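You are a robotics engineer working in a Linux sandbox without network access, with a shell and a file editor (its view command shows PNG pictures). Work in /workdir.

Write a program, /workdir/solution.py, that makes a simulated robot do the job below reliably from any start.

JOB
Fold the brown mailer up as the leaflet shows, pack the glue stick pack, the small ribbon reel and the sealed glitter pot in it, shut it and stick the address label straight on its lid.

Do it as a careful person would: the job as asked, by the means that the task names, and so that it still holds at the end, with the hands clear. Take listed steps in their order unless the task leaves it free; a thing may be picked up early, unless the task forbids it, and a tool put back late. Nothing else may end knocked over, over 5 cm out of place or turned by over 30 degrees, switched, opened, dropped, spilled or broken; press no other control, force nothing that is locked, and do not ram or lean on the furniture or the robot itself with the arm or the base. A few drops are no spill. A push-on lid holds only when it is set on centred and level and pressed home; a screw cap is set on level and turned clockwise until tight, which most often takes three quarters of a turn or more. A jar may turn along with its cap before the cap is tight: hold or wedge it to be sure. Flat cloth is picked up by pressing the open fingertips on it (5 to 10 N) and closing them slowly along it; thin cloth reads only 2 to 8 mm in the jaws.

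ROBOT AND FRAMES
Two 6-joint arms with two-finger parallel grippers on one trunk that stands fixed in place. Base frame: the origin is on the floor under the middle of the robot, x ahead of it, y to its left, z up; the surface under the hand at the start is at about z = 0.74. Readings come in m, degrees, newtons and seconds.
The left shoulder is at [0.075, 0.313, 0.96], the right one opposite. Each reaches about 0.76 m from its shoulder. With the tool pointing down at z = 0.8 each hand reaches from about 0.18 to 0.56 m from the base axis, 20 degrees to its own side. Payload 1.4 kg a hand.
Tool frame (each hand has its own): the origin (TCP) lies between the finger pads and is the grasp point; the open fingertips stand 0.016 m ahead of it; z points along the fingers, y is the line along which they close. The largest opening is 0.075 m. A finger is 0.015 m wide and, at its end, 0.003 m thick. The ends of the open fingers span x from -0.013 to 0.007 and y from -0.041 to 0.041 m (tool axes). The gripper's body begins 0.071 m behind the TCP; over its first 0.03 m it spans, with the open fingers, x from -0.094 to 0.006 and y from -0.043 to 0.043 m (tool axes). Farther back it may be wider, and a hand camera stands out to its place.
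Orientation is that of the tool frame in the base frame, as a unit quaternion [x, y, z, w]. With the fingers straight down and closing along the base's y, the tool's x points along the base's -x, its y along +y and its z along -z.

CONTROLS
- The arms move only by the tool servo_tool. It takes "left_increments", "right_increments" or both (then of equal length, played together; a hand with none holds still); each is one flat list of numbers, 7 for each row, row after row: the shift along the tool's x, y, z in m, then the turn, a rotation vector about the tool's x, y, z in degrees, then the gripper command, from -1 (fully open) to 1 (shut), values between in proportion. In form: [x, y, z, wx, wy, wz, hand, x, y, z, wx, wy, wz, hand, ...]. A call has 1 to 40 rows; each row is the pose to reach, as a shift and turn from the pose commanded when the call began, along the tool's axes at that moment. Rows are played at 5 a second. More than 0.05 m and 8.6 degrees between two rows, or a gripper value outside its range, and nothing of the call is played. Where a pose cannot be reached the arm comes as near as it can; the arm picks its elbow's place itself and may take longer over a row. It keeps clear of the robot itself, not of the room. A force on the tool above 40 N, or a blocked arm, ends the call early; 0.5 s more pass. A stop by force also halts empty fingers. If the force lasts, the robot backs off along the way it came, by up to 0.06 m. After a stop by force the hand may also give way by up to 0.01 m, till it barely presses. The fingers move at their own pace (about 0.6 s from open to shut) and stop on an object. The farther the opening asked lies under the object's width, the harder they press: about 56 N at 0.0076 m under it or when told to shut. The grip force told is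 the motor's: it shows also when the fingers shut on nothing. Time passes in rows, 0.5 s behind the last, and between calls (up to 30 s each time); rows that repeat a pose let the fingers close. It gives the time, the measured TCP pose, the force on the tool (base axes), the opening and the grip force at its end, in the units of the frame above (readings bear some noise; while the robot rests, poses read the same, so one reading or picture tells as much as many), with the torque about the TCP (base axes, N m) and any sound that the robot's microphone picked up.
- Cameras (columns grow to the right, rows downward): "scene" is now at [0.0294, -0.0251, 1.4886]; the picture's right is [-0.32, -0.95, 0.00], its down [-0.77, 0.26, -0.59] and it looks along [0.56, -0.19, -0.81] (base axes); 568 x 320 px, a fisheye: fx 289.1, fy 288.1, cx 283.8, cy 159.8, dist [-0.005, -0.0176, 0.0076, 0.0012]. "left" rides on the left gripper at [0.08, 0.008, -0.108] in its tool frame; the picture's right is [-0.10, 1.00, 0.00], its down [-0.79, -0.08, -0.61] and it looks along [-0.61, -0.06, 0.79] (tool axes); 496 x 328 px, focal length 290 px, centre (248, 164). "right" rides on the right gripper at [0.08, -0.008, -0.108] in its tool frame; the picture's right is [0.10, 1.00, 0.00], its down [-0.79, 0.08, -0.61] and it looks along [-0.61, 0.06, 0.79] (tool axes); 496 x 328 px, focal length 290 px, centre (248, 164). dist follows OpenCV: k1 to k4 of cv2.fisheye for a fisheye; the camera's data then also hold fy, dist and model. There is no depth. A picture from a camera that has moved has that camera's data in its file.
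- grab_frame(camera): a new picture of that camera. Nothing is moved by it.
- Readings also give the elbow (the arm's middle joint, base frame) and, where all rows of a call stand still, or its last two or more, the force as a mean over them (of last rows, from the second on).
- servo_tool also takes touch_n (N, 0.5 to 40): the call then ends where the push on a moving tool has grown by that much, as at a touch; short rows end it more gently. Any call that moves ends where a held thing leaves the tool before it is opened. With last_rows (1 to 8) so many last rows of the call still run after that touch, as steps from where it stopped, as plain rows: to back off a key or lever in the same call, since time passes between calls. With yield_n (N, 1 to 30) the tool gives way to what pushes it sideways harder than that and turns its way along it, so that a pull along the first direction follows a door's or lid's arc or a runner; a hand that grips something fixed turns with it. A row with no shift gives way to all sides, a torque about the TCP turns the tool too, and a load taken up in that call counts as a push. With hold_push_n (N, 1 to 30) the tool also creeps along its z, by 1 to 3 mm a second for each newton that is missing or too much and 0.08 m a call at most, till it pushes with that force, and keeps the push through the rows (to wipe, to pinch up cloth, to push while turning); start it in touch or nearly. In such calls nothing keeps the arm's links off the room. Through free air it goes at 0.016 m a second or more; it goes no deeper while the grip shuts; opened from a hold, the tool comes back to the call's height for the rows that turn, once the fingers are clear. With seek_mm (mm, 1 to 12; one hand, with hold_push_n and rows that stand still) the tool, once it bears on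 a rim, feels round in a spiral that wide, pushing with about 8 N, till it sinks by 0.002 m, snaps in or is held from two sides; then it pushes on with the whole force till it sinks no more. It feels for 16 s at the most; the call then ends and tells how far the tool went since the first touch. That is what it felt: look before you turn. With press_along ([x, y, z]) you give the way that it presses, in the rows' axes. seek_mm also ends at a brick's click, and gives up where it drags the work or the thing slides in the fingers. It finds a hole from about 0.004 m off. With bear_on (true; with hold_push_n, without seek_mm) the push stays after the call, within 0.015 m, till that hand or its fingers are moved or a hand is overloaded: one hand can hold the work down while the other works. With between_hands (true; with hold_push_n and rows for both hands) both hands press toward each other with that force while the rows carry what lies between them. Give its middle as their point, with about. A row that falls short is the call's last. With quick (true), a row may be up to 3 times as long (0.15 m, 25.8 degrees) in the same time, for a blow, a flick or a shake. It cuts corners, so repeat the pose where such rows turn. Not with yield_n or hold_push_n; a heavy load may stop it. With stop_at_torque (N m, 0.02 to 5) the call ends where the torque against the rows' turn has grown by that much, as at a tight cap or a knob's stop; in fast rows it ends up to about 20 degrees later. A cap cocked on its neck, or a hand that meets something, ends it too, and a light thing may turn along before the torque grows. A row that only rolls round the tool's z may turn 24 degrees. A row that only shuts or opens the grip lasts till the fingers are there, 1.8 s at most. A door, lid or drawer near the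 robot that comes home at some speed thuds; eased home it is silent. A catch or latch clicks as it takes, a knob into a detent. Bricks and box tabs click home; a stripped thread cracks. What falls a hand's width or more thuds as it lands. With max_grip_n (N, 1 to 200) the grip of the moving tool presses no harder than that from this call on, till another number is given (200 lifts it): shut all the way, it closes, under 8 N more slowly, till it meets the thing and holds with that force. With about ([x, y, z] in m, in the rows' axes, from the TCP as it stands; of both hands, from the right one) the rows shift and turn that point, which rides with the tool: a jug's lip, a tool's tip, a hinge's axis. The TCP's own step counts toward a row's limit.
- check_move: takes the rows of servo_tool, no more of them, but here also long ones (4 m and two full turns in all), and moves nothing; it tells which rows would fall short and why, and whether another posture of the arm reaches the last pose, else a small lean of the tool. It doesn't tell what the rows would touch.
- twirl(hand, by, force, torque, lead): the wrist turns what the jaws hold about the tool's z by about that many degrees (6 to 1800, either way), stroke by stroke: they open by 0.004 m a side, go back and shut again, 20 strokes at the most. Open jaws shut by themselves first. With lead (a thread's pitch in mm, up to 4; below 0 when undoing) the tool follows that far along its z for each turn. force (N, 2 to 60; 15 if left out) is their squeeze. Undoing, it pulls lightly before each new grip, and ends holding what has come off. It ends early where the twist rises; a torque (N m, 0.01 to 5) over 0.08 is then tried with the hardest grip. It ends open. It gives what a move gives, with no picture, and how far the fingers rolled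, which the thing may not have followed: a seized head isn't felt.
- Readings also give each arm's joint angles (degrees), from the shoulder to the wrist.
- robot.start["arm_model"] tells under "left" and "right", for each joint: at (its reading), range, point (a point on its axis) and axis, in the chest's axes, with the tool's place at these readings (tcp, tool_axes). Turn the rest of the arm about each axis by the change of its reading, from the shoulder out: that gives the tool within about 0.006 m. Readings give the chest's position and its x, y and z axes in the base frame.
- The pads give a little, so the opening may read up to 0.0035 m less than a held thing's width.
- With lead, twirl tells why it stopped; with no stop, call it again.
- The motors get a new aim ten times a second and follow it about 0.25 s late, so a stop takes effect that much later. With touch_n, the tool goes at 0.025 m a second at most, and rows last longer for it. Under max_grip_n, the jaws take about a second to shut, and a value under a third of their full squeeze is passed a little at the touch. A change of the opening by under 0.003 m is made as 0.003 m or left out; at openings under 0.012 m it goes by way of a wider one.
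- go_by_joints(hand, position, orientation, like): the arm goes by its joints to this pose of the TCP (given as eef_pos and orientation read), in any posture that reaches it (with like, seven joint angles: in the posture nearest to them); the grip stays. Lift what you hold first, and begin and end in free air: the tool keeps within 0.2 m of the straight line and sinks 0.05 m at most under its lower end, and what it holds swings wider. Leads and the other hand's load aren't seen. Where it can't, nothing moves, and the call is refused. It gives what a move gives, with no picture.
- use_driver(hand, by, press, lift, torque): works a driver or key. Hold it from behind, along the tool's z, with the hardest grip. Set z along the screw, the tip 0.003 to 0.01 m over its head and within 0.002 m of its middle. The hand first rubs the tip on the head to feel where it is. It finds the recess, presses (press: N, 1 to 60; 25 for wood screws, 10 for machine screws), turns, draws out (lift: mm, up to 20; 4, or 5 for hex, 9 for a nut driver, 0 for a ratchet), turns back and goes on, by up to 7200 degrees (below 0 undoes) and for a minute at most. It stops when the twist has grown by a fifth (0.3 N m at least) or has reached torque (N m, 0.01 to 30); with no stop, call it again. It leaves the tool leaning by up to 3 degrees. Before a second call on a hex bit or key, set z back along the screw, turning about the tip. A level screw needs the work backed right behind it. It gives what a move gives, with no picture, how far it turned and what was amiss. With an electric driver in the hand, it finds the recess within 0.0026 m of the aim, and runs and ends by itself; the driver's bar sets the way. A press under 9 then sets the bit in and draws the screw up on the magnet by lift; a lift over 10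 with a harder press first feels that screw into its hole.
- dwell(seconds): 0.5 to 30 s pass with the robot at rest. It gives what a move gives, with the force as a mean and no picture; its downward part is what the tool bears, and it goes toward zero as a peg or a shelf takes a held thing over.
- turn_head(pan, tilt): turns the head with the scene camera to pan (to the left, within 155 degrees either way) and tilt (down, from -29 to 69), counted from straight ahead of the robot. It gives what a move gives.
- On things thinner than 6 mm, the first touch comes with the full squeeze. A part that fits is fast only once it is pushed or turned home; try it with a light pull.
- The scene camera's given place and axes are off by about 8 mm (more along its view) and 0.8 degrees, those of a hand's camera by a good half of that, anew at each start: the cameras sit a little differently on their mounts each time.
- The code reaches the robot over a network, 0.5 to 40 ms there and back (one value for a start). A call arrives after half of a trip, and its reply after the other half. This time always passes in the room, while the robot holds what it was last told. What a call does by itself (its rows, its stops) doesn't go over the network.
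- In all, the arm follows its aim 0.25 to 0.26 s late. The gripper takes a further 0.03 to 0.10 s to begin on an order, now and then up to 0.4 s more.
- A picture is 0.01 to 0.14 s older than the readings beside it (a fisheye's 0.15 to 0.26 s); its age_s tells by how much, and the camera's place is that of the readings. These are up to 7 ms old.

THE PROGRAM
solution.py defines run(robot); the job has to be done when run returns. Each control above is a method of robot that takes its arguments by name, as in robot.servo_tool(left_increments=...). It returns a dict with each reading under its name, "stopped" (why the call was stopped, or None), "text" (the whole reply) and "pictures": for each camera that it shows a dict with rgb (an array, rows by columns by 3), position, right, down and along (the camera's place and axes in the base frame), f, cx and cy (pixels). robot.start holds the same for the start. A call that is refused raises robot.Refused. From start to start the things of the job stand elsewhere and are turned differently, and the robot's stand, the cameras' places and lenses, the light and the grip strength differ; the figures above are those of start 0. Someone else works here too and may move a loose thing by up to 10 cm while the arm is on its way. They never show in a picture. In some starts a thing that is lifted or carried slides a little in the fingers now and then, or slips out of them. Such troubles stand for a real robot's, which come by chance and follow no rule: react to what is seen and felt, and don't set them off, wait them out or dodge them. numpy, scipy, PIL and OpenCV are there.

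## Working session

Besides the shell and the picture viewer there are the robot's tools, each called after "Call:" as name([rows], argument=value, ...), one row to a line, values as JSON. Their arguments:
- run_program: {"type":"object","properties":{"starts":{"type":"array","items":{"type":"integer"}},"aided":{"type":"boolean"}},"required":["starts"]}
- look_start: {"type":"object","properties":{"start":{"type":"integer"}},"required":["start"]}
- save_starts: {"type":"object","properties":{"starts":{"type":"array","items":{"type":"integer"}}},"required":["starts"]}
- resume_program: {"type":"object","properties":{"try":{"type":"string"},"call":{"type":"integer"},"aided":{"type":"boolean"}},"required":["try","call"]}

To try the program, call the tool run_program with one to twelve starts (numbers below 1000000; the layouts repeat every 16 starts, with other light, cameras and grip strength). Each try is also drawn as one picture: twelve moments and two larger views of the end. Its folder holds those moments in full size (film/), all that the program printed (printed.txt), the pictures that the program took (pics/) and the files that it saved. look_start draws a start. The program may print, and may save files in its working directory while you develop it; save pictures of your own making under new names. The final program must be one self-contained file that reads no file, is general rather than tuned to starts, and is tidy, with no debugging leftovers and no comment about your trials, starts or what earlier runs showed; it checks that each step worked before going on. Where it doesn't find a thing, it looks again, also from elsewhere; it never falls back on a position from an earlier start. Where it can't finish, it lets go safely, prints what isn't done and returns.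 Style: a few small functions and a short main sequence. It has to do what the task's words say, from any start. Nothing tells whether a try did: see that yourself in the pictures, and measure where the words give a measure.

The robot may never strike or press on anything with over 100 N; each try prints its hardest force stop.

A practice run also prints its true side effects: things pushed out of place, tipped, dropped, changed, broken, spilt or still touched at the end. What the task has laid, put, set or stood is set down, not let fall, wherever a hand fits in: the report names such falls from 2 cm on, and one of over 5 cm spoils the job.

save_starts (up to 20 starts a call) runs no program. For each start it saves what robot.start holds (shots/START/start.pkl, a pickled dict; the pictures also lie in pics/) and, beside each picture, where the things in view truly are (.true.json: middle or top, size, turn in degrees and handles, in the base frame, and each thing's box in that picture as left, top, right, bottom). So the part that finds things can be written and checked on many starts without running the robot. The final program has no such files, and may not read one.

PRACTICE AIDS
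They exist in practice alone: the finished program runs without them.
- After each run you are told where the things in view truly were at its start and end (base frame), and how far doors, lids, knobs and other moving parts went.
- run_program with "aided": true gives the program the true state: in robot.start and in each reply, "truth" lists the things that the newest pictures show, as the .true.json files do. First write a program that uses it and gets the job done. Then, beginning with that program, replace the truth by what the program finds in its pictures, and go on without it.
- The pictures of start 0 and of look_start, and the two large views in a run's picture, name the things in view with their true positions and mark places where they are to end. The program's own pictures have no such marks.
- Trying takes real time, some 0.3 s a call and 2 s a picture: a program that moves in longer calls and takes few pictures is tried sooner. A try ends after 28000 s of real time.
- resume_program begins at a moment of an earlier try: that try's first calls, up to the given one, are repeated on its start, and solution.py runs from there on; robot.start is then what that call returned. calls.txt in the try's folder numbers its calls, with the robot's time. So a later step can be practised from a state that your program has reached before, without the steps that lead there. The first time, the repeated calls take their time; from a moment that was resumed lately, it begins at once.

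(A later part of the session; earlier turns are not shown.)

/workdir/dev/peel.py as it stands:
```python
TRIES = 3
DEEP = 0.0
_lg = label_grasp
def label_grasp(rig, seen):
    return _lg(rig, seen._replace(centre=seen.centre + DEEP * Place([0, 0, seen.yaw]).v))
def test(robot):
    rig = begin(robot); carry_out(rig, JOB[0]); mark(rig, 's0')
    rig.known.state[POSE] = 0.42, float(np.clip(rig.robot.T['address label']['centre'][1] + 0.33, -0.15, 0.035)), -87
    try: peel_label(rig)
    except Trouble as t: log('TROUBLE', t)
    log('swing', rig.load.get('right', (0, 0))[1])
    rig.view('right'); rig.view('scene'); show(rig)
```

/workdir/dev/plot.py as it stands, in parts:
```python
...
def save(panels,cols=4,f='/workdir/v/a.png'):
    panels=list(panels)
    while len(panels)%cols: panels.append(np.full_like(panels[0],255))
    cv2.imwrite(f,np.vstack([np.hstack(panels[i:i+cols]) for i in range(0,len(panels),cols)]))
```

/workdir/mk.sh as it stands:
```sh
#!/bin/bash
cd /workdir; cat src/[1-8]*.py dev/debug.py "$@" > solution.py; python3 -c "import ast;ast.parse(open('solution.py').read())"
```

Call:
run_program(starts=[102,6,22,38,70,76,79,85], aided=true)

```text
start 102: the program ran to its end; ended at 79 s after 61 calls; force stops 0; side effects: order label is still touched; picture: runs/107_start102/film.png
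truly, at the start (base frame, m): brown mailer middle [0.35, 0.023, 0.741], turned -157.0 degrees; glue stick pack middle [0.328, 0.303, 0.76], turned -124.0 degrees; brown mailer inside top [0.351, 0.02, 0.743], turned -157.0 degrees; small ribbon reel middle [0.437, 0.34, 0.764], turned 0.0 degrees; sealed glitter pot middle [0.318, 0.482, 0.76], turned -146.0 degrees; address label middle [0.319, -0.298, 0.815], turned -94.0 degrees; brown mailer right outer wall middle [0.244, -0.021, 0.741], turned to -0.0 degrees (shut 90.0, open 0.0); brown mailer right front ear middle [0.221, 0.052, 0.741], turned to -0.0 degrees (shut 90.0, open 0.0); brown mailer right wall top middle [0.216, -0.033, 0.741], turned to -0.0 degrees (shut 90.0, open 0.0); brown mailer front wall middle [0.32, 0.095, 0.741], turned to 0.0 degrees (shut 90.0, open 0.0); brown mailer right inner wall middle [0.19, -0.044, 0.741], turned to -0.0 degrees (shut 90.0, open 0.0); brown mailer right back ear middle [0.281, -0.089, 0.741], turned to 0.0 degrees (shut 90.0, open 0.0); brown mailer back wall middle [0.38, -0.049, 0.741], turned to -0.0 degrees (shut 90.0, open 0.0); order parts board middle [0.401, 0.399, 0.746], turned -83.0 degrees; brown mailer left front ear middle [0.419, 0.136, 0.741], turned to -0.0 degrees (shut 90.0, open 0.0); brown mailer right lid wing middle [0.322, -0.157, 0.741], turned to 0.0 degrees (shut 90.0, open 0.0)
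truly, at the end (base frame, m): brown mailer middle [0.35, 0.023, 0.741], turned -157.0 degrees; glue stick pack middle [0.328, 0.303, 0.76], turned -124.0 degrees; brown mailer inside top [0.351, 0.02, 0.743], turned -157.0 degrees; small ribbon reel middle [0.437, 0.34, 0.764], turned 0.0 degrees; sealed glitter pot middle [0.318, 0.482, 0.76], turned -146.0 degrees; address label middle [0.312, -0.296, 0.886], turned -93.0 degrees; label feeder middle [0.364, -0.301, 0.777], turned -94.0 degrees; brown mailer right lid wing middle [0.322, -0.157, 0.741], turned to 0.0 degrees (shut 90.0, open 0.0); brown mailer tuck flap middle [0.439, -0.186, 0.741], turned to -0.0 degrees (shut 90.0, open 0.0); brown mailer right back ear middle [0.281, -0.089, 0.741], turned to 0.0 degrees (shut 90.0, open 0.0); brown mailer lid middle [0.41, -0.119, 0.741], turned to -0.0 degrees (shut 90.0, open 0.0); brown mailer front wall middle [0.32, 0.095, 0.741], turned to 0.0 degrees (shut 90.0, open 0.0); order parts board middle [0.401, 0.399, 0.746], turned -83.0 degrees; brown mailer left front ear middle [0.419, 0.136, 0.741], turned to -0.0 degrees (shut 90.0, open 0.0); brown mailer back wall middle [0.38, -0.049, 0.741], turned to -0.0 degrees (shut 90.0, open 0.0); brown mailer right front ear middle [0.221, 0.052, 0.741], turned to -0.0 degrees (shut 90.0, open 0.0)
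truly, parts that move: brown mailer right outer wall turns from 90 (shut) to 0 (open) degrees: -0 at the start, -0 to -0 on the way, -0 at the end; brown mailer right front ear turns from 90 (shut) to 0 (open) degrees: -0 at the start, -0 to -0 on the way, -0 at the end; brown mailer right wall top turns from 90 (shut) to 0 (open) degrees: -0 at the start, -0 to -0 on the way, -0 at the end; brown mailer front wall turns from 90 (shut) to 0 (open) degrees: 0 at the start, 0 to 0 on the way, 0 at the end; brown mailer right inner wall turns from 90 (shut) to 0 (open) degrees: -0 at the start, -0 to -0 on the way, -0 at the end; brown mailer right back ear turns from 90 (shut) to 0 (open) degrees: 0 at the start, 0 to 0 on the way, 0 at the end; brown mailer back wall turns from 90 (shut) to 0 (open) degrees: -0 at the start, -0 to -0 on the way, -0 at the end; brown mailer left front ear turns from 90 (shut) to 0 (open) degrees: -0 at the start, -0 to -0 on the way, -0 at the end

start 6: the program ran to its end; ended at 78 s after 60 calls; force stops 0; side effects: order label is still touched; picture: runs/107_start6/film.png
truly, at the start (base frame, m): brown mailer middle [0.35, 0.024, 0.741], turned -157.0 degrees; glue stick pack middle [0.328, 0.304, 0.76], turned -124.0 degrees; brown mailer inside top [0.351, 0.02, 0.743], turned -157.0 degrees; small ribbon reel middle [0.437, 0.34, 0.764], turned 0.0 degrees; sealed glitter pot middle [0.318, 0.482, 0.76], turned -146.0 degrees; address label middle [0.319, -0.298, 0.815], turned -94.0 degrees; brown mailer right outer wall middle [0.244, -0.021, 0.741], turned to -0.0 degrees (shut 90.0, open 0.0); brown mailer right wall top middle [0.216, -0.033, 0.741], turned to -0.0 degrees (shut 90.0,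 open 0.0); brown mailer right back ear middle [0.281, -0.089, 0.741], turned to 0.0 degrees (shut 90.0, open 0.0); brown mailer right inner wall middle [0.19, -0.044, 0.741], turned to -0.0 degrees (shut 90.0, open 0.0); brown mailer right front ear middle [0.221, 0.052, 0.741], turned to -0.0 degrees (shut 90.0, open 0.0); brown mailer back wall middle [0.38, -0.048, 0.741], turned to -0.0 degrees (shut 90.0, open 0.0); brown mailer front wall middle [0.319, 0.095, 0.741], turned to 0.0 degrees (shut 90.0, open 0.0); brown mailer right lid wing middle [0.322, -0.157, 0.741], turned to 0.0 degrees (shut 90.0, open 0.0); order parts board middle [0.401, 0.399, 0.746], turned -83.0 degrees; brown mailer lid middle [0.41, -0.119, 0.741], turned to -0.0 degrees (shut 90.0, open 0.0)
truly, at the end (base frame, m): brown mailer middle [0.35, 0.024, 0.741], turned -157.0 degrees; glue stick pack middle [0.328, 0.304, 0.76], turned -124.0 degrees; brown mailer inside top [0.351, 0.02, 0.743], turned -157.0 degrees; small ribbon reel middle [0.437, 0.34, 0.764], turned 0.0 degrees; sealed glitter pot middle [0.318, 0.482, 0.76], turned -146.0 degrees; address label middle [0.314, -0.298, 0.883], turned -95.0 degrees; label feeder middle [0.364, -0.301, 0.777], turned -94.0 degrees; brown mailer right lid wing middle [0.322, -0.157, 0.741], turned to 0.0 degrees (shut 90.0, open 0.0); brown mailer tuck flap middle [0.439, -0.186, 0.741], turned to -0.0 degrees (shut 90.0, open 0.0); brown mailer right back ear middle [0.281, -0.089, 0.741], turned to 0.0 degrees (shut 90.0, open 0.0); brown mailer lid middle [0.41, -0.119, 0.741], turned to -0.0 degrees (shut 90.0, open 0.0); brown mailer front wall middle [0.319, 0.095, 0.741], turned to 0.0 degrees (shut 90.0, open 0.0); order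 parts board middle [0.401, 0.399, 0.746], turned -83.0 degrees; brown mailer left front ear middle [0.419, 0.136, 0.741], turned to -0.0 degrees (shut 90.0, open 0.0); brown mailer back wall middle [0.38, -0.048, 0.741], turned to -0.0 degrees (shut 90.0, open 0.0); brown mailer right front ear middle [0.221, 0.052, 0.741], turned to -0.0 degrees (shut 90.0, open 0.0)
truly, parts that move: brown mailer right outer wall turns from 90 (shut) to 0 (open) degrees: -0 at the start, -0 to -0 on the way, -0 at the end; brown mailer right wall top turns from 90 (shut) to 0 (open) degrees: -0 at the start, -0 to -0 on the way, -0 at the end; brown mailer right back ear turns from 90 (shut) to 0 (open) degrees: 0 at the start, 0 to 0 on the way, 0 at the end; brown mailer right inner wall turns from 90 (shut) to 0 (open) degrees: -0 at the start, -0 to -0 on the way, -0 at the end; brown mailer right front ear turns from 90 (shut) to 0 (open) degrees: -0 at the start, -0 to -0 on the way, -0 at the end; brown mailer back wall turns from 90 (shut) to 0 (open) degrees: -0 at the start, -0 to -0 on the way, -0 at the end; brown mailer front wall turns from 90 (shut) to 0 (open) degrees: 0 at the start, 0 to 0 on the way, 0 at the end; brown mailer right lid wing turns from 90 (shut) to 0 (open) degrees: 0 at the start, 0 to 0 on the way, 0 at the end

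start 22: the program ran to its end; ended at 77 s after 58 calls; force stops 0; side effects: order label is still touched; picture: runs/107_start22/film.png
truly, at the start (base frame, m): brown mailer middle [0.35, 0.024, 0.741], turned -157.0 degrees; glue stick pack middle [0.328, 0.304, 0.76], turned -124.0 degrees; brown mailer inside top [0.351, 0.02, 0.743], turned -157.0 degrees; small ribbon reel middle [0.437, 0.34, 0.764], turned 0.0 degrees; sealed glitter pot middle [0.318, 0.482, 0.76], turned -146.0 degrees; address label middle [0.319, -0.298, 0.815], turned -94.0 degrees; brown mailer right outer wall middle [0.244, -0.021, 0.741], turned to -0.0 degrees (shut 90.0, open 0.0); order parts board middle [0.401, 0.399, 0.746], turned -83.0 degrees; brown mailer right wall top middle [0.216, -0.033, 0.741], turned to -0.0 degrees (shut 90.0, open 0.0); brown mailer right back ear middle [0.281, -0.089, 0.741], turned to 0.0 degrees (shut 90.0, open 0.0); brown mailer right front ear middle [0.221, 0.052, 0.741], turned to -0.0 degrees (shut 90.0, open 0.0); brown mailer right inner wall middle [0.19, -0.044, 0.741], turned to -0.0 degrees (shut 90.0, open 0.0); brown mailer back wall middle [0.38, -0.048, 0.741], turned to -0.0 degrees (shut 90.0, open 0.0); brown mailer front wall middle [0.319, 0.095, 0.741], turned to 0.0 degrees (shut 90.0, open 0.0); brown mailer right lid wing middle [0.322, -0.157, 0.741], turned to 0.0 degrees (shut 90.0, open 0.0); brown mailer lid middle [0.41, -0.119, 0.741], turned to -0.0 degrees (shut 90.0, open 0.0)
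truly, at the end (base frame, m): brown mailer middle [0.35, 0.024, 0.741], turned -157.0 degrees; glue stick pack middle [0.328, 0.304, 0.76], turned -124.0 degrees; brown mailer inside top [0.351, 0.02, 0.743], turned -157.0 degrees; small ribbon reel middle [0.437, 0.34, 0.764], turned 0.0 degrees; sealed glitter pot middle [0.318, 0.482, 0.76], turned -146.0 degrees; address label middle [0.315, -0.297, 0.881], turned -96.0 degrees; label feeder middle [0.364, -0.301, 0.777], turned -95.0 degrees; brown mailer right lid wing middle [0.322, -0.157, 0.741], turned to 0.0 degrees (shut 90.0, open 0.0); brown mailer tuck flap middle [0.439, -0.186, 0.741], turned to -0.0 degrees (shut 90.0, open 0.0); brown mailer right back ear middle [0.281, -0.089, 0.741], turned to 0.0 degrees (shut 90.0, open 0.0); brown mailer lid middle [0.41, -0.119, 0.741], turned to -0.0 degrees (shut 90.0, open 0.0); brown mailer front wall middle [0.319, 0.095, 0.741], turned to 0.0 degrees (shut 90.0, open 0.0); order parts board middle [0.401, 0.399, 0.746], turned -83.0 degrees; brown mailer left front ear middle [0.419, 0.136, 0.741], turned to -0.0 degrees (shut 90.0, open 0.0); brown mailer back wall middle [0.38, -0.048, 0.741], turned to -0.0 degrees (shut 90.0, open 0.0); brown mailer right inner wall middle [0.19, -0.044, 0.741], turned to -0.0 degrees (shut 90.0, open 0.0)
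truly, parts that move: brown mailer right outer wall turns from 90 (shut) to 0 (open) degrees: -0 at the start, -0 to -0 on the way, -0 at the end; brown mailer right wall top turns from 90 (shut) to 0 (open) degrees: -0 at the start, -0 to -0 on the way, -0 at the end; brown mailer right back ear turns from 90 (shut) to 0 (open) degrees: 0 at the start, 0 to 0 on the way, 0 at the end; brown mailer right front ear turns from 90 (shut) to 0 (open) degrees: -0 at the start, -0 to -0 on the way, -0 at the end; brown mailer right inner wall turns from 90 (shut) to 0 (open) degrees: -0 at the start, -0 to -0 on the way, -0 at the end; brown mailer back wall turns from 90 (shut) to 0 (open) degrees: -0 at the start, -0 to -0 on the way, -0 at the end; brown mailer front wall turns from 90 (shut) to 0 (open) degrees: 0 at the start, 0 to 0 on the way, 0 at the end; brown mailer right lid wing turns from 90 (shut) to 0 (open) degrees: 0 at the start, 0 to 0 on the way, 0 at the end

start 38: the program ran to its end; ended at 75 s after 57 calls; force stops 0; side effects: order label is still touched; picture: runs/107_start38/film.png
truly, at the start (base frame, m): brown mailer middle [0.35, 0.023, 0.741], turned -157.0 degrees; glue stick pack middle [0.328, 0.303, 0.76], turned -124.0 degrees; brown mailer inside top [0.351, 0.02, 0.743], turned -157.0 degrees; small ribbon reel middle [0.437, 0.34, 0.764], turned 0.0 degrees; sealed glitter pot middle [0.318, 0.482, 0.76], turned -146.0 degrees; address label middle [0.319, -0.298, 0.815], turned -94.0 degrees; brown mailer right outer wall middle [0.244, -0.021, 0.741], turned to -0.0 degrees (shut 90.0, open 0.0); brown mailer right wall top middle [0.216, -0.033, 0.741], turned to -0.0 degrees (shut 90.0, open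 0.0); brown mailer right front ear middle [0.221, 0.052, 0.741], turned to -0.0 degrees (shut 90.0, open 0.0); brown mailer right back ear middle [0.281, -0.089, 0.741], turned to 0.0 degrees (shut 90.0, open 0.0); brown mailer right inner wall middle [0.19, -0.044, 0.741], turned to -0.0 degrees (shut 90.0, open 0.0); brown mailer front wall middle [0.32, 0.095, 0.741], turned to 0.0 degrees (shut 90.0, open 0.0); brown mailer back wall middle [0.38, -0.049, 0.741], turned to -0.0 degrees (shut 90.0, open 0.0); brown mailer right lid wing middle [0.322, -0.157, 0.741], turned to 0.0 degrees (shut 90.0, open 0.0); brown mailer lid middle [0.41, -0.119, 0.741], turned to -0.0 degrees (shut 90.0, open 0.0); brown mailer left outer wall middle [0.456, 0.068, 0.741], turned to -0.0 degrees (shut 90.0, open 0.0)
truly, at the end (base frame, m): brown mailer middle [0.35, 0.023, 0.741], turned -157.0 degrees; glue stick pack middle [0.328, 0.303, 0.76], turned -124.0 degrees; brown mailer inside top [0.351, 0.02, 0.743], turned -157.0 degrees; small ribbon reel middle [0.437, 0.34, 0.764], turned 0.0 degrees; sealed glitter pot middle [0.318, 0.482, 0.76], turned -146.0 degrees; address label middle [0.312, -0.3, 0.878], turned -95.0 degrees; label feeder middle [0.364, -0.301, 0.777], turned -94.0 degrees; brown mailer right lid wing middle [0.322, -0.157, 0.741], turned to 0.0 degrees (shut 90.0, open 0.0); brown mailer tuck flap middle [0.439, -0.186, 0.741], turned to -0.0 degrees (shut 90.0, open 0.0); brown mailer right back ear middle [0.281, -0.089, 0.741], turned to 0.0 degrees (shut 90.0, open 0.0); brown mailer lid middle [0.41, -0.119, 0.741], turned to -0.0 degrees (shut 90.0, open 0.0); brown mailer front wall middle [0.32, 0.095, 0.741], turned to 0.0 degrees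 (shut 90.0, open 0.0); order parts board middle [0.401, 0.399, 0.746], turned -83.0 degrees; brown mailer left front ear middle [0.419, 0.136, 0.741], turned to -0.0 degrees (shut 90.0, open 0.0); brown mailer back wall middle [0.38, -0.049, 0.741], turned to -0.0 degrees (shut 90.0, open 0.0); brown mailer right inner wall middle [0.19, -0.044, 0.741], turned to -0.0 degrees (shut 90.0, open 0.0)
truly, parts that move: brown mailer right outer wall turns from 90 (shut) to 0 (open) degrees: -0 at the start, -0 to -0 on the way, -0 at the end; brown mailer right wall top turns from 90 (shut) to 0 (open) degrees: -0 at the start, -0 to -0 on the way, -0 at the end; brown mailer right front ear turns from 90 (shut) to 0 (open) degrees: -0 at the start, -0 to -0 on the way, -0 at the end; brown mailer right back ear turns from 90 (shut) to 0 (open) degrees: 0 at the start, 0 to 0 on the way, 0 at the end; brown mailer right inner wall turns from 90 (shut) to 0 (open) degrees: -0 at the start, -0 to -0 on the way, -0 at the end; brown mailer front wall turns from 90 (shut) to 0 (open) degrees: 0 at the start, 0 to 0 on the way, 0 at the end; brown mailer back wall turns from 90 (shut) to 0 (open) degrees: -0 at the start, -0 to -0 on the way, -0 at the end; brown mailer right lid wing turns from 90 (shut) to 0 (open) degrees: 0 at the start, 0 to 0 on the way, 0 at the end

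start 70: the program ran to its end; ended at 79 s after 60 calls; force stops 0; side effects: order label is still touched; picture: runs/107_start70/film.png
truly, at the start (base frame, m): brown mailer middle [0.35, 0.024, 0.741], turned -157.0 degrees; glue stick pack middle [0.328, 0.304, 0.76], turned -124.0 degrees; brown mailer inside top [0.351, 0.02, 0.743], turned -157.0 degrees; small ribbon reel middle [0.437, 0.34, 0.764], turned 0.0 degrees; sealed glitter pot middle [0.318, 0.482, 0.76], turned -146.0 degrees; address label middle [0.319, -0.298, 0.815], turned -94.0 degrees; brown mailer right outer wall middle [0.244, -0.021, 0.741], turned to -0.0 degrees (shut 90.0, open 0.0); brown mailer right wall top middle [0.216, -0.033, 0.741], turned to -0.0 degrees (shut 90.0, open 0.0); brown mailer right back ear middle [0.281, -0.089, 0.741], turned to 0.0 degrees (shut 90.0, open 0.0); brown mailer right front ear middle [0.221, 0.052, 0.741], turned to -0.0 degrees (shut 90.0, open 0.0); brown mailer right inner wall middle [0.19, -0.044, 0.741], turned to -0.0 degrees (shut 90.0, open 0.0); brown mailer back wall middle [0.38, -0.048, 0.741], turned to -0.0 degrees (shut 90.0, open 0.0); brown mailer front wall middle [0.319, 0.095, 0.741], turned to 0.0 degrees (shut 90.0, open 0.0); brown mailer right lid wing middle [0.322, -0.157, 0.741], turned to 0.0 degrees (shut 90.0, open 0.0); brown mailer lid middle [0.41, -0.119, 0.741], turned to -0.0 degrees (shut 90.0, open 0.0); brown mailer left outer wall middle [0.456, 0.068, 0.741], turned to -0.0 degrees (shut 90.0, open 0.0)
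truly, at the end (base frame, m): brown mailer middle [0.35, 0.024, 0.741], turned -157.0 degrees; glue stick pack middle [0.328, 0.304, 0.76], turned -124.0 degrees; brown mailer inside top [0.351, 0.02, 0.743], turned -157.0 degrees; small ribbon reel middle [0.437, 0.34, 0.764], turned 0.0 degrees; sealed glitter pot middle [0.318, 0.482, 0.76], turned -146.0 degrees; address label middle [0.314, -0.297, 0.881], turned -95.0 degrees; label feeder middle [0.364, -0.301, 0.777], turned -94.0 degrees; brown mailer right lid wing middle [0.322, -0.157, 0.741], turned to 0.0 degrees (shut 90.0, open 0.0); brown mailer tuck flap middle [0.439, -0.186, 0.741], turned to -0.0 degrees (shut 90.0, open 0.0); brown mailer right back ear middle [0.281, -0.089, 0.741], turned to 0.0 degrees (shut 90.0, open 0.0); brown mailer lid middle [0.41, -0.119, 0.741], turned to -0.0 degrees (shut 90.0, open 0.0); brown mailer front wall middle [0.319, 0.095, 0.741], turned to 0.0 degrees (shut 90.0, open 0.0); order parts board middle [0.401, 0.399, 0.746], turned -83.0 degrees; brown mailer back wall middle [0.38, -0.048, 0.741], turned to -0.0 degrees (shut 90.0, open 0.0); brown mailer left front ear middle [0.419, 0.136, 0.741], turned to -0.0 degrees (shut 90.0, open 0.0); brown mailer right front ear middle [0.221, 0.052, 0.741], turned to -0.0 degrees (shut 90.0, open 0.0)
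truly, parts that move: brown mailer right outer wall turns from 90 (shut) to 0 (open) degrees: -0 at the start, -0 to -0 on the way, -0 at the end; brown mailer right wall top turns from 90 (shut) to 0 (open) degrees: -0 at the start, -0 to -0 on the way, -0 at the end; brown mailer right back ear turns from 90 (shut) to 0 (open) degrees: 0 at the start, 0 to 0 on the way, 0 at the end; brown mailer right front ear turns from 90 (shut) to 0 (open) degrees: -0 at the start, -0 to -0 on the way, -0 at the end; brown mailer right inner wall turns from 90 (shut) to 0 (open) degrees: -0 at the start, -0 to -0 on the way, -0 at the end; brown mailer back wall turns from 90 (shut) to 0 (open) degrees: -0 at the start, -0 to -0 on the way, -0 at the end; brown mailer front wall turns from 90 (shut) to 0 (open) degrees: 0 at the start, 0 to 0 on the way, 0 at the end; brown mailer right lid wing turns from 90 (shut) to 0 (open) degrees: 0 at the start, 0 to 0 on the way, 0 at the end

start 76: the program ran to its end; ended at 80 s after 59 calls; force stops 0; side effects: order label is still touched; picture: runs/107_start76/film.png
truly, at the start (base frame, m): brown mailer middle [0.41, -0.102, 0.741], turned -108.0 degrees; glue stick pack middle [0.448, 0.138, 0.754], turned -11.0 degrees; brown mailer inside top [0.414, -0.103, 0.743], turned -108.0 degrees; small ribbon reel middle [0.347, 0.259, 0.76], turned -1.0 degrees; sealed glitter pot middle [0.562, 0.225, 0.765], turned 119.0 degrees; address label middle [0.428, -0.39, 0.815], turned -118.0 degrees; brown mailer left front ear middle [0.371, 0.024, 0.741], turned to -0.0 degrees (shut 90.0, open 0.0); brown mailer right front ear middle [0.304, -0.18, 0.741], turned to -0.0 degrees (shut 90.0, open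 0.0); brown mailer front wall middle [0.336, -0.078, 0.741], turned to 0.0 degrees (shut 90.0, open 0.0); brown mailer right outer wall middle [0.374, -0.211, 0.741], turned to -0.0 degrees (shut 90.0, open 0.0); brown mailer right wall top middle [0.365, -0.24, 0.741], turned to -0.0 degrees (shut 90.0, open 0.0); brown mailer right inner wall middle [0.355, -0.267, 0.741], turned to -0.0 degrees (shut 90.0, open 0.0); brown mailer left wall top middle [0.456, 0.035, 0.741], turned to -0.0 degrees (shut 90.0, open 0.0); brown mailer left inner wall middle [0.465, 0.063, 0.741], turned to -0.0 degrees (shut 90.0, open 0.0); brown mailer left outer wall middle [0.446, 0.007, 0.741], turned to -0.0 degrees (shut 90.0, open 0.0); brown mailer right back ear middle [0.449, -0.228, 0.741], turned to 0.0 degrees (shut 90.0, open 0.0)
truly, at the end (base frame, m): brown mailer middle [0.41, -0.102, 0.741], turned -108.0 degrees; glue stick pack middle [0.448, 0.138, 0.754], turned -11.0 degrees; brown mailer inside top [0.414, -0.103, 0.743], turned -108.0 degrees; small ribbon reel middle [0.347, 0.259, 0.76], turned -1.0 degrees; sealed glitter pot middle [0.562, 0.225, 0.765], turned 119.0 degrees; address label middle [0.424, -0.386, 0.886], turned -118.0 degrees; label feeder middle [0.469, -0.411, 0.777], turned -118.0 degrees; brown mailer right inner wall middle [0.355, -0.267, 0.741], turned to -0.0 degrees (shut 90.0, open 0.0); brown mailer right wall top middle [0.365, -0.24, 0.741], turned to -0.0 degrees (shut 90.0, open 0.0); brown mailer right back ear middle [0.449, -0.228, 0.741], turned to 0.0 degrees (shut 90.0, open 0.0); brown mailer right outer wall middle [0.374, -0.211, 0.741], turned to -0.0 degrees (shut 90.0, open 0.0); brown mailer right lid wing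 middle [0.527, -0.242, 0.741], turned to 0.0 degrees (shut 90.0, open 0.0); brown mailer right front ear middle [0.304, -0.18, 0.741], turned to -0.0 degrees (shut 90.0, open 0.0); brown mailer left front ear middle [0.371, 0.024, 0.741], turned to -0.0 degrees (shut 90.0, open 0.0); brown mailer back wall middle [0.484, -0.127, 0.741], turned to -0.0 degrees (shut 90.0, open 0.0); brown mailer left inner wall middle [0.465, 0.063, 0.741], turned to -0.0 degrees (shut 90.0, open 0.0)
truly, parts that move: brown mailer left front ear turns from 90 (shut) to 0 (open) degrees: -0 at the start, -0 to -0 on the way, -0 at the end; brown mailer right front ear turns from 90 (shut) to 0 (open) degrees: -0 at the start, -0 to -0 on the way, -0 at the end; brown mailer front wall turns from 90 (shut) to 0 (open) degrees: 0 at the start, 0 to 0 on the way, 0 at the end; brown mailer right outer wall turns from 90 (shut) to 0 (open) degrees: -0 at the start, -0 to -0 on the way, -0 at the end; brown mailer right wall top turns from 90 (shut) to 0 (open) degrees: -0 at the start, -0 to -0 on the way, -0 at the end; brown mailer right inner wall turns from 90 (shut) to 0 (open) degrees: -0 at the start, -0 to -0 on the way, -0 at the end; brown mailer left wall top turns from 90 (shut) to 0 (open) degrees: -0 at the start, -0 to -0 on the way, -0 at the end; brown mailer left inner wall turns from 90 (shut) to 0 (open) degrees: -0 at the start, -0 to -0 on the way, -0 at the end

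start 79: the program ran to its end; ended at 75 s after 57 calls; force stops 0; side effects: order label is still touched; picture: runs/107_start79/film.png
truly, at the start (base frame, m): brown mailer middle [0.442, -0.064, 0.741], turned 144.0 degrees; glue stick pack middle [0.464, 0.322, 0.761], turned -142.0 degrees; brown mailer inside top [0.44, -0.067, 0.743], turned 144.0 degrees; small ribbon reel middle [0.326, 0.173, 0.764], turned 40.0 degrees; sealed glitter pot middle [0.271, 0.342, 0.759], turned -40.0 degrees; address label middle [0.339, -0.434, 0.815], turned -111.0 degrees; brown mailer right lid wing middle [0.273, -0.133, 0.741], turned to 0.0 degrees (shut 90.0, open 0.0); brown mailer right back ear middle [0.311, -0.063, 0.741], turned to 0.0 degrees (shut 90.0, open 0.0); brown mailer lid middle [0.351, -0.189, 0.741], turned to -0.0 degrees (shut 90.0, open 0.0); brown mailer back wall middle [0.396, -0.127, 0.741], turned to -0.0 degrees (shut 90.0, open 0.0); brown mailer right inner wall middle [0.302, 0.039, 0.741], turned to -0.0 degrees (shut 90.0, open 0.0); brown mailer right wall top middle [0.325, 0.021, 0.741], turned to -0.0 degrees (shut 90.0, open 0.0); brown mailer right front ear middle [0.401, 0.061, 0.741], turned to -0.0 degrees (shut 90.0, open 0.0); brown mailer right outer wall middle [0.35, 0.004, 0.741], turned to -0.0 degrees (shut 90.0, open 0.0); order parts board middle [0.36, 0.247, 0.746], turned -89.0 degrees; brown mailer tuck flap middle [0.308, -0.247, 0.741], turned to -0.0 degrees (shut 90.0, open 0.0)
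truly, at the end (base frame, m): brown mailer middle [0.442, -0.064, 0.741], turned 144.0 degrees; brown mailer inside top [0.44, -0.067, 0.743], turned 144.0 degrees; small ribbon reel middle [0.326, 0.173, 0.764], turned 40.0 degrees; sealed glitter pot middle [0.271, 0.342, 0.759], turned -40.0 degrees; address label middle [0.336, -0.429, 0.883], turned -112.0 degrees; label feeder middle [0.382, -0.451, 0.777], turned -111.0 degrees; brown mailer tuck flap middle [0.308, -0.247, 0.741], turned to -0.0 degrees (shut 90.0, open 0.0); brown mailer left lid wing middle [0.428, -0.246, 0.741], turned to 0.0 degrees (shut 90.0, open 0.0); order parts board middle [0.36, 0.247, 0.746], turned -89.0 degrees; brown mailer right inner wall middle [0.302, 0.039, 0.741], turned to -0.0 degrees (shut 90.0, open 0.0); brown mailer lid middle [0.351, -0.189, 0.741], turned to -0.0 degrees (shut 90.0, open 0.0); brown mailer right wall top middle [0.325, 0.021, 0.741], turned to -0.0 degrees (shut 90.0, open 0.0); brown mailer right front ear middle [0.401, 0.061, 0.741], turned to -0.0 degrees (shut 90.0, open 0.0); brown mailer right outer wall middle [0.35, 0.004, 0.741], turned to -0.0 degrees (shut 90.0, open 0.0); brown mailer left back ear middle [0.484, -0.189, 0.741], turned to 0.0 degrees (shut 90.0, open 0.0); brown mailer right lid wing middle [0.273, -0.133, 0.741], turned to 0.0 degrees (shut 90.0, open 0.0)
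truly, parts that move: brown mailer right lid wing turns from 90 (shut) to 0 (open) degrees: 0 at the start, 0 to 0 on the way, 0 at the end; brown mailer right back ear turns from 90 (shut) to 0 (open) degrees: 0 at the start, 0 to 0 on the way, 0 at the end; brown mailer lid turns from 90 (shut) to 0 (open) degrees: -0 at the start, -0 to -0 on the way, -0 at the end; brown mailer back wall turns from 90 (shut) to 0 (open) degrees: -0 at the start, -0 to -0 on the way, -0 at the end; brown mailer right inner wall turns from 90 (shut) to 0 (open) degrees: -0 at the start, -0 to -0 on the way, -0 at the end; brown mailer right wall top turns from 90 (shut) to 0 (open) degrees: -0 at the start, -0 to -0 on the way, -0 at the end; brown mailer right front ear turns from 90 (shut) to 0 (open) degrees: -0 at the start, -0 to -0 on the way, -0 at the end; brown mailer right outer wall turns from 90 (shut) to 0 (open) degrees: -0 at the start, -0 to -0 on the way, -0 at the end

start 85: the program ran to its end; ended at 76 s after 57 calls; force stops 0; side effects: order label is still touched; picture: runs/107_start85/film.png
truly, at the start (base frame, m): brown mailer middle [0.433, -0.063, 0.741], turned 133.0 degrees; glue stick pack middle [0.402, 0.225, 0.761], turned -56.0 degrees; brown mailer inside top [0.43, -0.065, 0.743], turned 133.0 degrees; small ribbon reel middle [0.309, 0.156, 0.761], turned -132.0 degrees; sealed glitter pot middle [0.333, 0.304, 0.765], turned -148.0 degrees; address label middle [0.361, -0.404, 0.815], turned -75.0 degrees; brown mailer lid middle [0.321, -0.168, 0.741], turned to -0.0 degrees (shut 90.0, open 0.0); brown mailer back wall middle [0.376, -0.116, 0.741], turned to -0.0 degrees (shut 90.0, open 0.0); brown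 mailer right lid wing middle [0.254, -0.099, 0.741], turned to 0.0 degrees (shut 90.0, open 0.0); brown mailer right inner wall middle [0.314, 0.064, 0.741], turned to -0.0 degrees (shut 90.0, open 0.0); brown mailer right back ear middle [0.304, -0.037, 0.741], turned to 0.0 degrees (shut 90.0, open 0.0); order parts board middle [0.359, 0.231, 0.746], turned -113.0 degrees; brown mailer right wall top middle [0.334, 0.043, 0.741], turned to -0.0 degrees (shut 90.0, open 0.0); brown mailer tuck flap middle [0.268, -0.218, 0.741], turned to -0.0 degrees (shut 90.0, open 0.0); brown mailer right outer wall middle [0.355, 0.021, 0.741], turned to -0.0 degrees (shut 90.0, open 0.0); brown mailer right front ear middle [0.416, 0.068, 0.741], turned to -0.0 degrees (shut 90.0, open 0.0)
truly, at the end (base frame, m): brown mailer middle [0.433, -0.063, 0.741], turned 133.0 degrees; glue stick pack middle [0.402, 0.225, 0.761], turned -56.0 degrees; brown mailer inside top [0.43, -0.065, 0.743], turned 133.0 degrees; small ribbon reel middle [0.309, 0.156, 0.761], turned -132.0 degrees; sealed glitter pot middle [0.333, 0.304, 0.765], turned -148.0 degrees; address label middle [0.358, -0.4, 0.881], turned -75.0 degrees; label feeder middle [0.405, -0.392, 0.777], turned -75.0 degrees; brown mailer left lid wing middle [0.386, -0.239, 0.741], turned to 0.0 degrees (shut 90.0, open 0.0); brown mailer tuck flap middle [0.268, -0.218, 0.741], turned to -0.0 degrees (shut 90.0, open 0.0); order parts board middle [0.359, 0.231, 0.746], turned -113.0 degrees; brown mailer right inner wall middle [0.314, 0.064, 0.741], turned to -0.0 degrees (shut 90.0, open 0.0); brown mailer right wall top middle [0.334, 0.043, 0.741], turned to -0.0 degrees (shut 90.0, open 0.0); brown mailer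 lid middle [0.321, -0.168, 0.741], turned to -0.0 degrees (shut 90.0, open 0.0); brown mailer left back ear middle [0.451, -0.193, 0.741], turned to 0.0 degrees (shut 90.0, open 0.0); brown mailer right outer wall middle [0.355, 0.021, 0.741], turned to -0.0 degrees (shut 90.0, open 0.0); brown mailer right front ear middle [0.416, 0.068, 0.741], turned to -0.0 degrees (shut 90.0, open 0.0)
truly, parts that move: brown mailer lid turns from 90 (shut) to 0 (open) degrees: -0 at the start, -0 to -0 on the way, -0 at the end; brown mailer back wall turns from 90 (shut) to 0 (open) degrees: -0 at the start, -0 to -0 on the way, -0 at the end; brown mailer right lid wing turns from 90 (shut) to 0 (open) degrees: 0 at the start, 0 to 0 on the way, 0 at the end; brown mailer right inner wall turns from 90 (shut) to 0 (open) degrees: -0 at the start, -0 to -0 on the way, -0 at the end; brown mailer right back ear turns from 90 (shut) to 0 (open) degrees: 0 at the start, 0 to 0 on the way, 0 at the end; brown mailer right wall top turns from 90 (shut) to 0 (open) degrees: -0 at the start, -0 to -0 on the way, -0 at the end; brown mailer tuck flap turns from 90 (shut) to 0 (open) degrees: -0 at the start, -0 to -0 on the way, -0 at the end; brown mailer right outer wall turns from 90 (shut) to 0 (open) degrees: -0 at the start, -0 to -0 on the way, -0 at the end
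```

```bash
cd /workdir && for r in runs/107_start*; do echo $r; grep -A12 "spot right label" $r/log.txt | cut -d'|' -f1 | grep -v peel_label| tr '\n' ';'; echo; done; python3 - <<'E'
from PIL import Image
import glob
im=Image.new('RGB',(4*330,2*260))
for i,d in enumerate(sorted(glob.glob('runs/107_start*'))):
    im.paste(Image.open(sorted(glob.glob(d+'/pics/*_right.png'))[-1]).crop((80,0,410,260)),((i%4)*330,(i//4)*260))
im.save('/tmp/a.png')
E
```

```text
runs/107_start102
53   spot right label: (319 -301 815) y-94.6 f0.96 ;54 pinch_label: r(334 -143 79) e(2 1 -0) F(-0 -0 0) w30 ;56 grip r(334 -143 85) F(1 -2 4) w0.1/54N ;swing 60;Traceback (most recent call last):;  File "solution.py", line 2056, in run;    try: test(robot);         ~~~~^^^^^^^;  File "solution.py", line 2114, in test;    rig.view('right'); rig.view('scene'); show(rig);                                          ^^^^;NameError: name 'show' is not defined. Did you mean: 'shadow'?;
runs/107_start22
51   spot right label: (308 -290 816) y-95.5 f0.98 ;52 pinch_label: r(321 -155 81) e(1 -0 1) F(-0 -1 1) w30 ;54 grip r(320 -154 92) F(0 -4 6) w0.3/54N ;swing 60;Traceback (most recent call last):;  File "solution.py", line 2056, in run;    try: test(robot);         ~~~~^^^^^^^;  File "solution.py", line 2114, in test;    rig.view('right'); rig.view('scene'); show(rig);                                          ^^^^;NameError: name 'show' is not defined. Did you mean: 'shadow'?;
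runs/107_start38
50   spot right label: (319 -293 817) y-94.7 f0.95 ;51 pinch_label: r(323 -143 82) e(-1 1 2) F(-2 -1 1) w30 ;53 grip r(322 -142 94) F(2 -3 4) w0.3/54N ;swing 60;Traceback (most recent call last):;  File "solution.py", line 2056, in run;    try: test(robot);         ~~~~^^^^^^^;  File "solution.py", line 2114, in test;    rig.view('right'); rig.view('scene'); show(rig);                                          ^^^^;NameError: name 'show' is not defined. Did you mean: 'shadow'?;
runs/107_start6
53   spot right label: (311 -301 817) y-94.5 f0.95 ;54 pinch_label: r(333 -149 82) e(1 4 1) F(0 -1 -1) w30 ;56 grip r(332 -152 89) F(0 -4 3) w0.3/54N ;swing 60;Traceback (most recent call last):;  File "solution.py", line 2056, in run;    try: test(robot);         ~~~~^^^^^^^;  File "solution.py", line 2114, in test;    rig.view('right'); rig.view('scene'); show(rig);                                          ^^^^;NameError: name 'show' is not defined. Did you mean: 'shadow'?;
runs/107_start70
53   spot right label: (326 -301 816) y-94.6 f0.98 ;54 pinch_label: r(334 -137 80) e(2 1 -0) F(-1 -1 1) w30 ;56 grip r(333 -136 90) F(2 -1 4) w0.0/55N ;swing 60;Traceback (most recent call last):;  File "solution.py", line 2056, in run;    try: test(robot);         ~~~~^^^^^^^;  File "solution.py", line 2114, in test;    rig.view('right'); rig.view('scene'); show(rig);                                          ^^^^;NameError: name 'show' is not defined. Did you mean: 'shadow'?;
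runs/107_start76
52   spot right label: (425 -390 816) y-116.8 f0.96 ;53 pinch_label: r(324 -36 78) e(2 1 -0) F(-1 -2 1) w30 ;55 grip r(323 -36 83) F(1 -2 2) w0.3/59N ;swing 45;Traceback (most recent call last):;  File "solution.py", line 2056, in run;    try: test(robot);         ~~~~^^^^^^^;  File "solution.py", line 2114, in test;    rig.view('right'); rig.view('scene'); show(rig);                                          ^^^^;NameError: name 'show' is not defined. Did you mean: 'shadow'?;
runs/107_start79
50   spot right label: (334 -435 817) y-111.1 f0.99 ;51 pinch_label: r(323 -126 81) e(2 0 3) F(-1 -0 1) w30 ;53 grip r(323 -124 87) F(-2 -1 2) w0.4/52N ;swing 31;Traceback (most recent call last):;  File "solution.py", line 2056, in run;    try: test(robot);         ~~~~^^^^^^^;  File "solution.py", line 2114, in test;    rig.view('right'); rig.view('scene'); show(rig);                                          ^^^^;NameError: name 'show' is not defined. Did you mean: 'shadow'?;
runs/107_start85
50   spot right label: (369 -399 817) y-74.3 f0.96 ;51 pinch_label: r(333 -89 79) e(2 1 1) F(0 -1 1) w30 ;53 grip r(333 -88 89) F(0 -2 3) w0.3/52N ;swing 31;Traceback (most recent call last):;  File "solution.py", line 2056, in run;    try: test(robot);         ~~~~^^^^^^^;  File "solution.py", line 2114, in test;    rig.view('right'); rig.view('scene'); show(rig);                                          ^^^^;NameError: name 'show' is not defined. Did you mean: 'shadow'?;
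```

View /tmp/a.png

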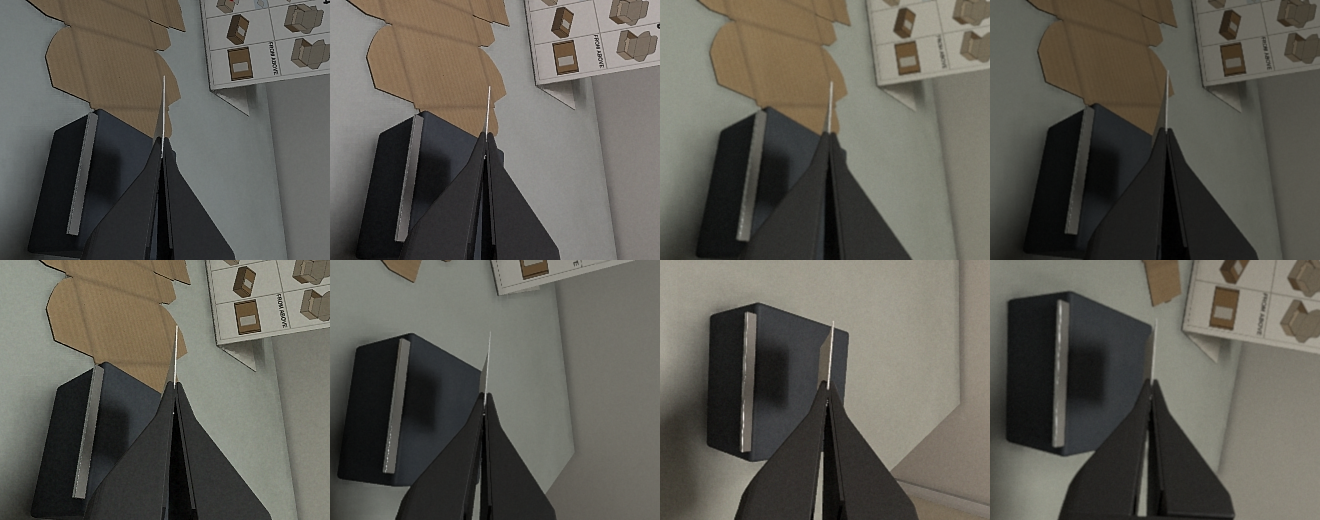

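```bash
cd /workdir && sed -i 's/^DEEP = 0.0/DEEP = 0.009/; s/; show(rig)/; log(rig.robot.T["address label"], rig.pose("right")[0] * 1000)/' dev/peel.py && ./mk.sh dev/peel.py
```

```text
(no output)
```

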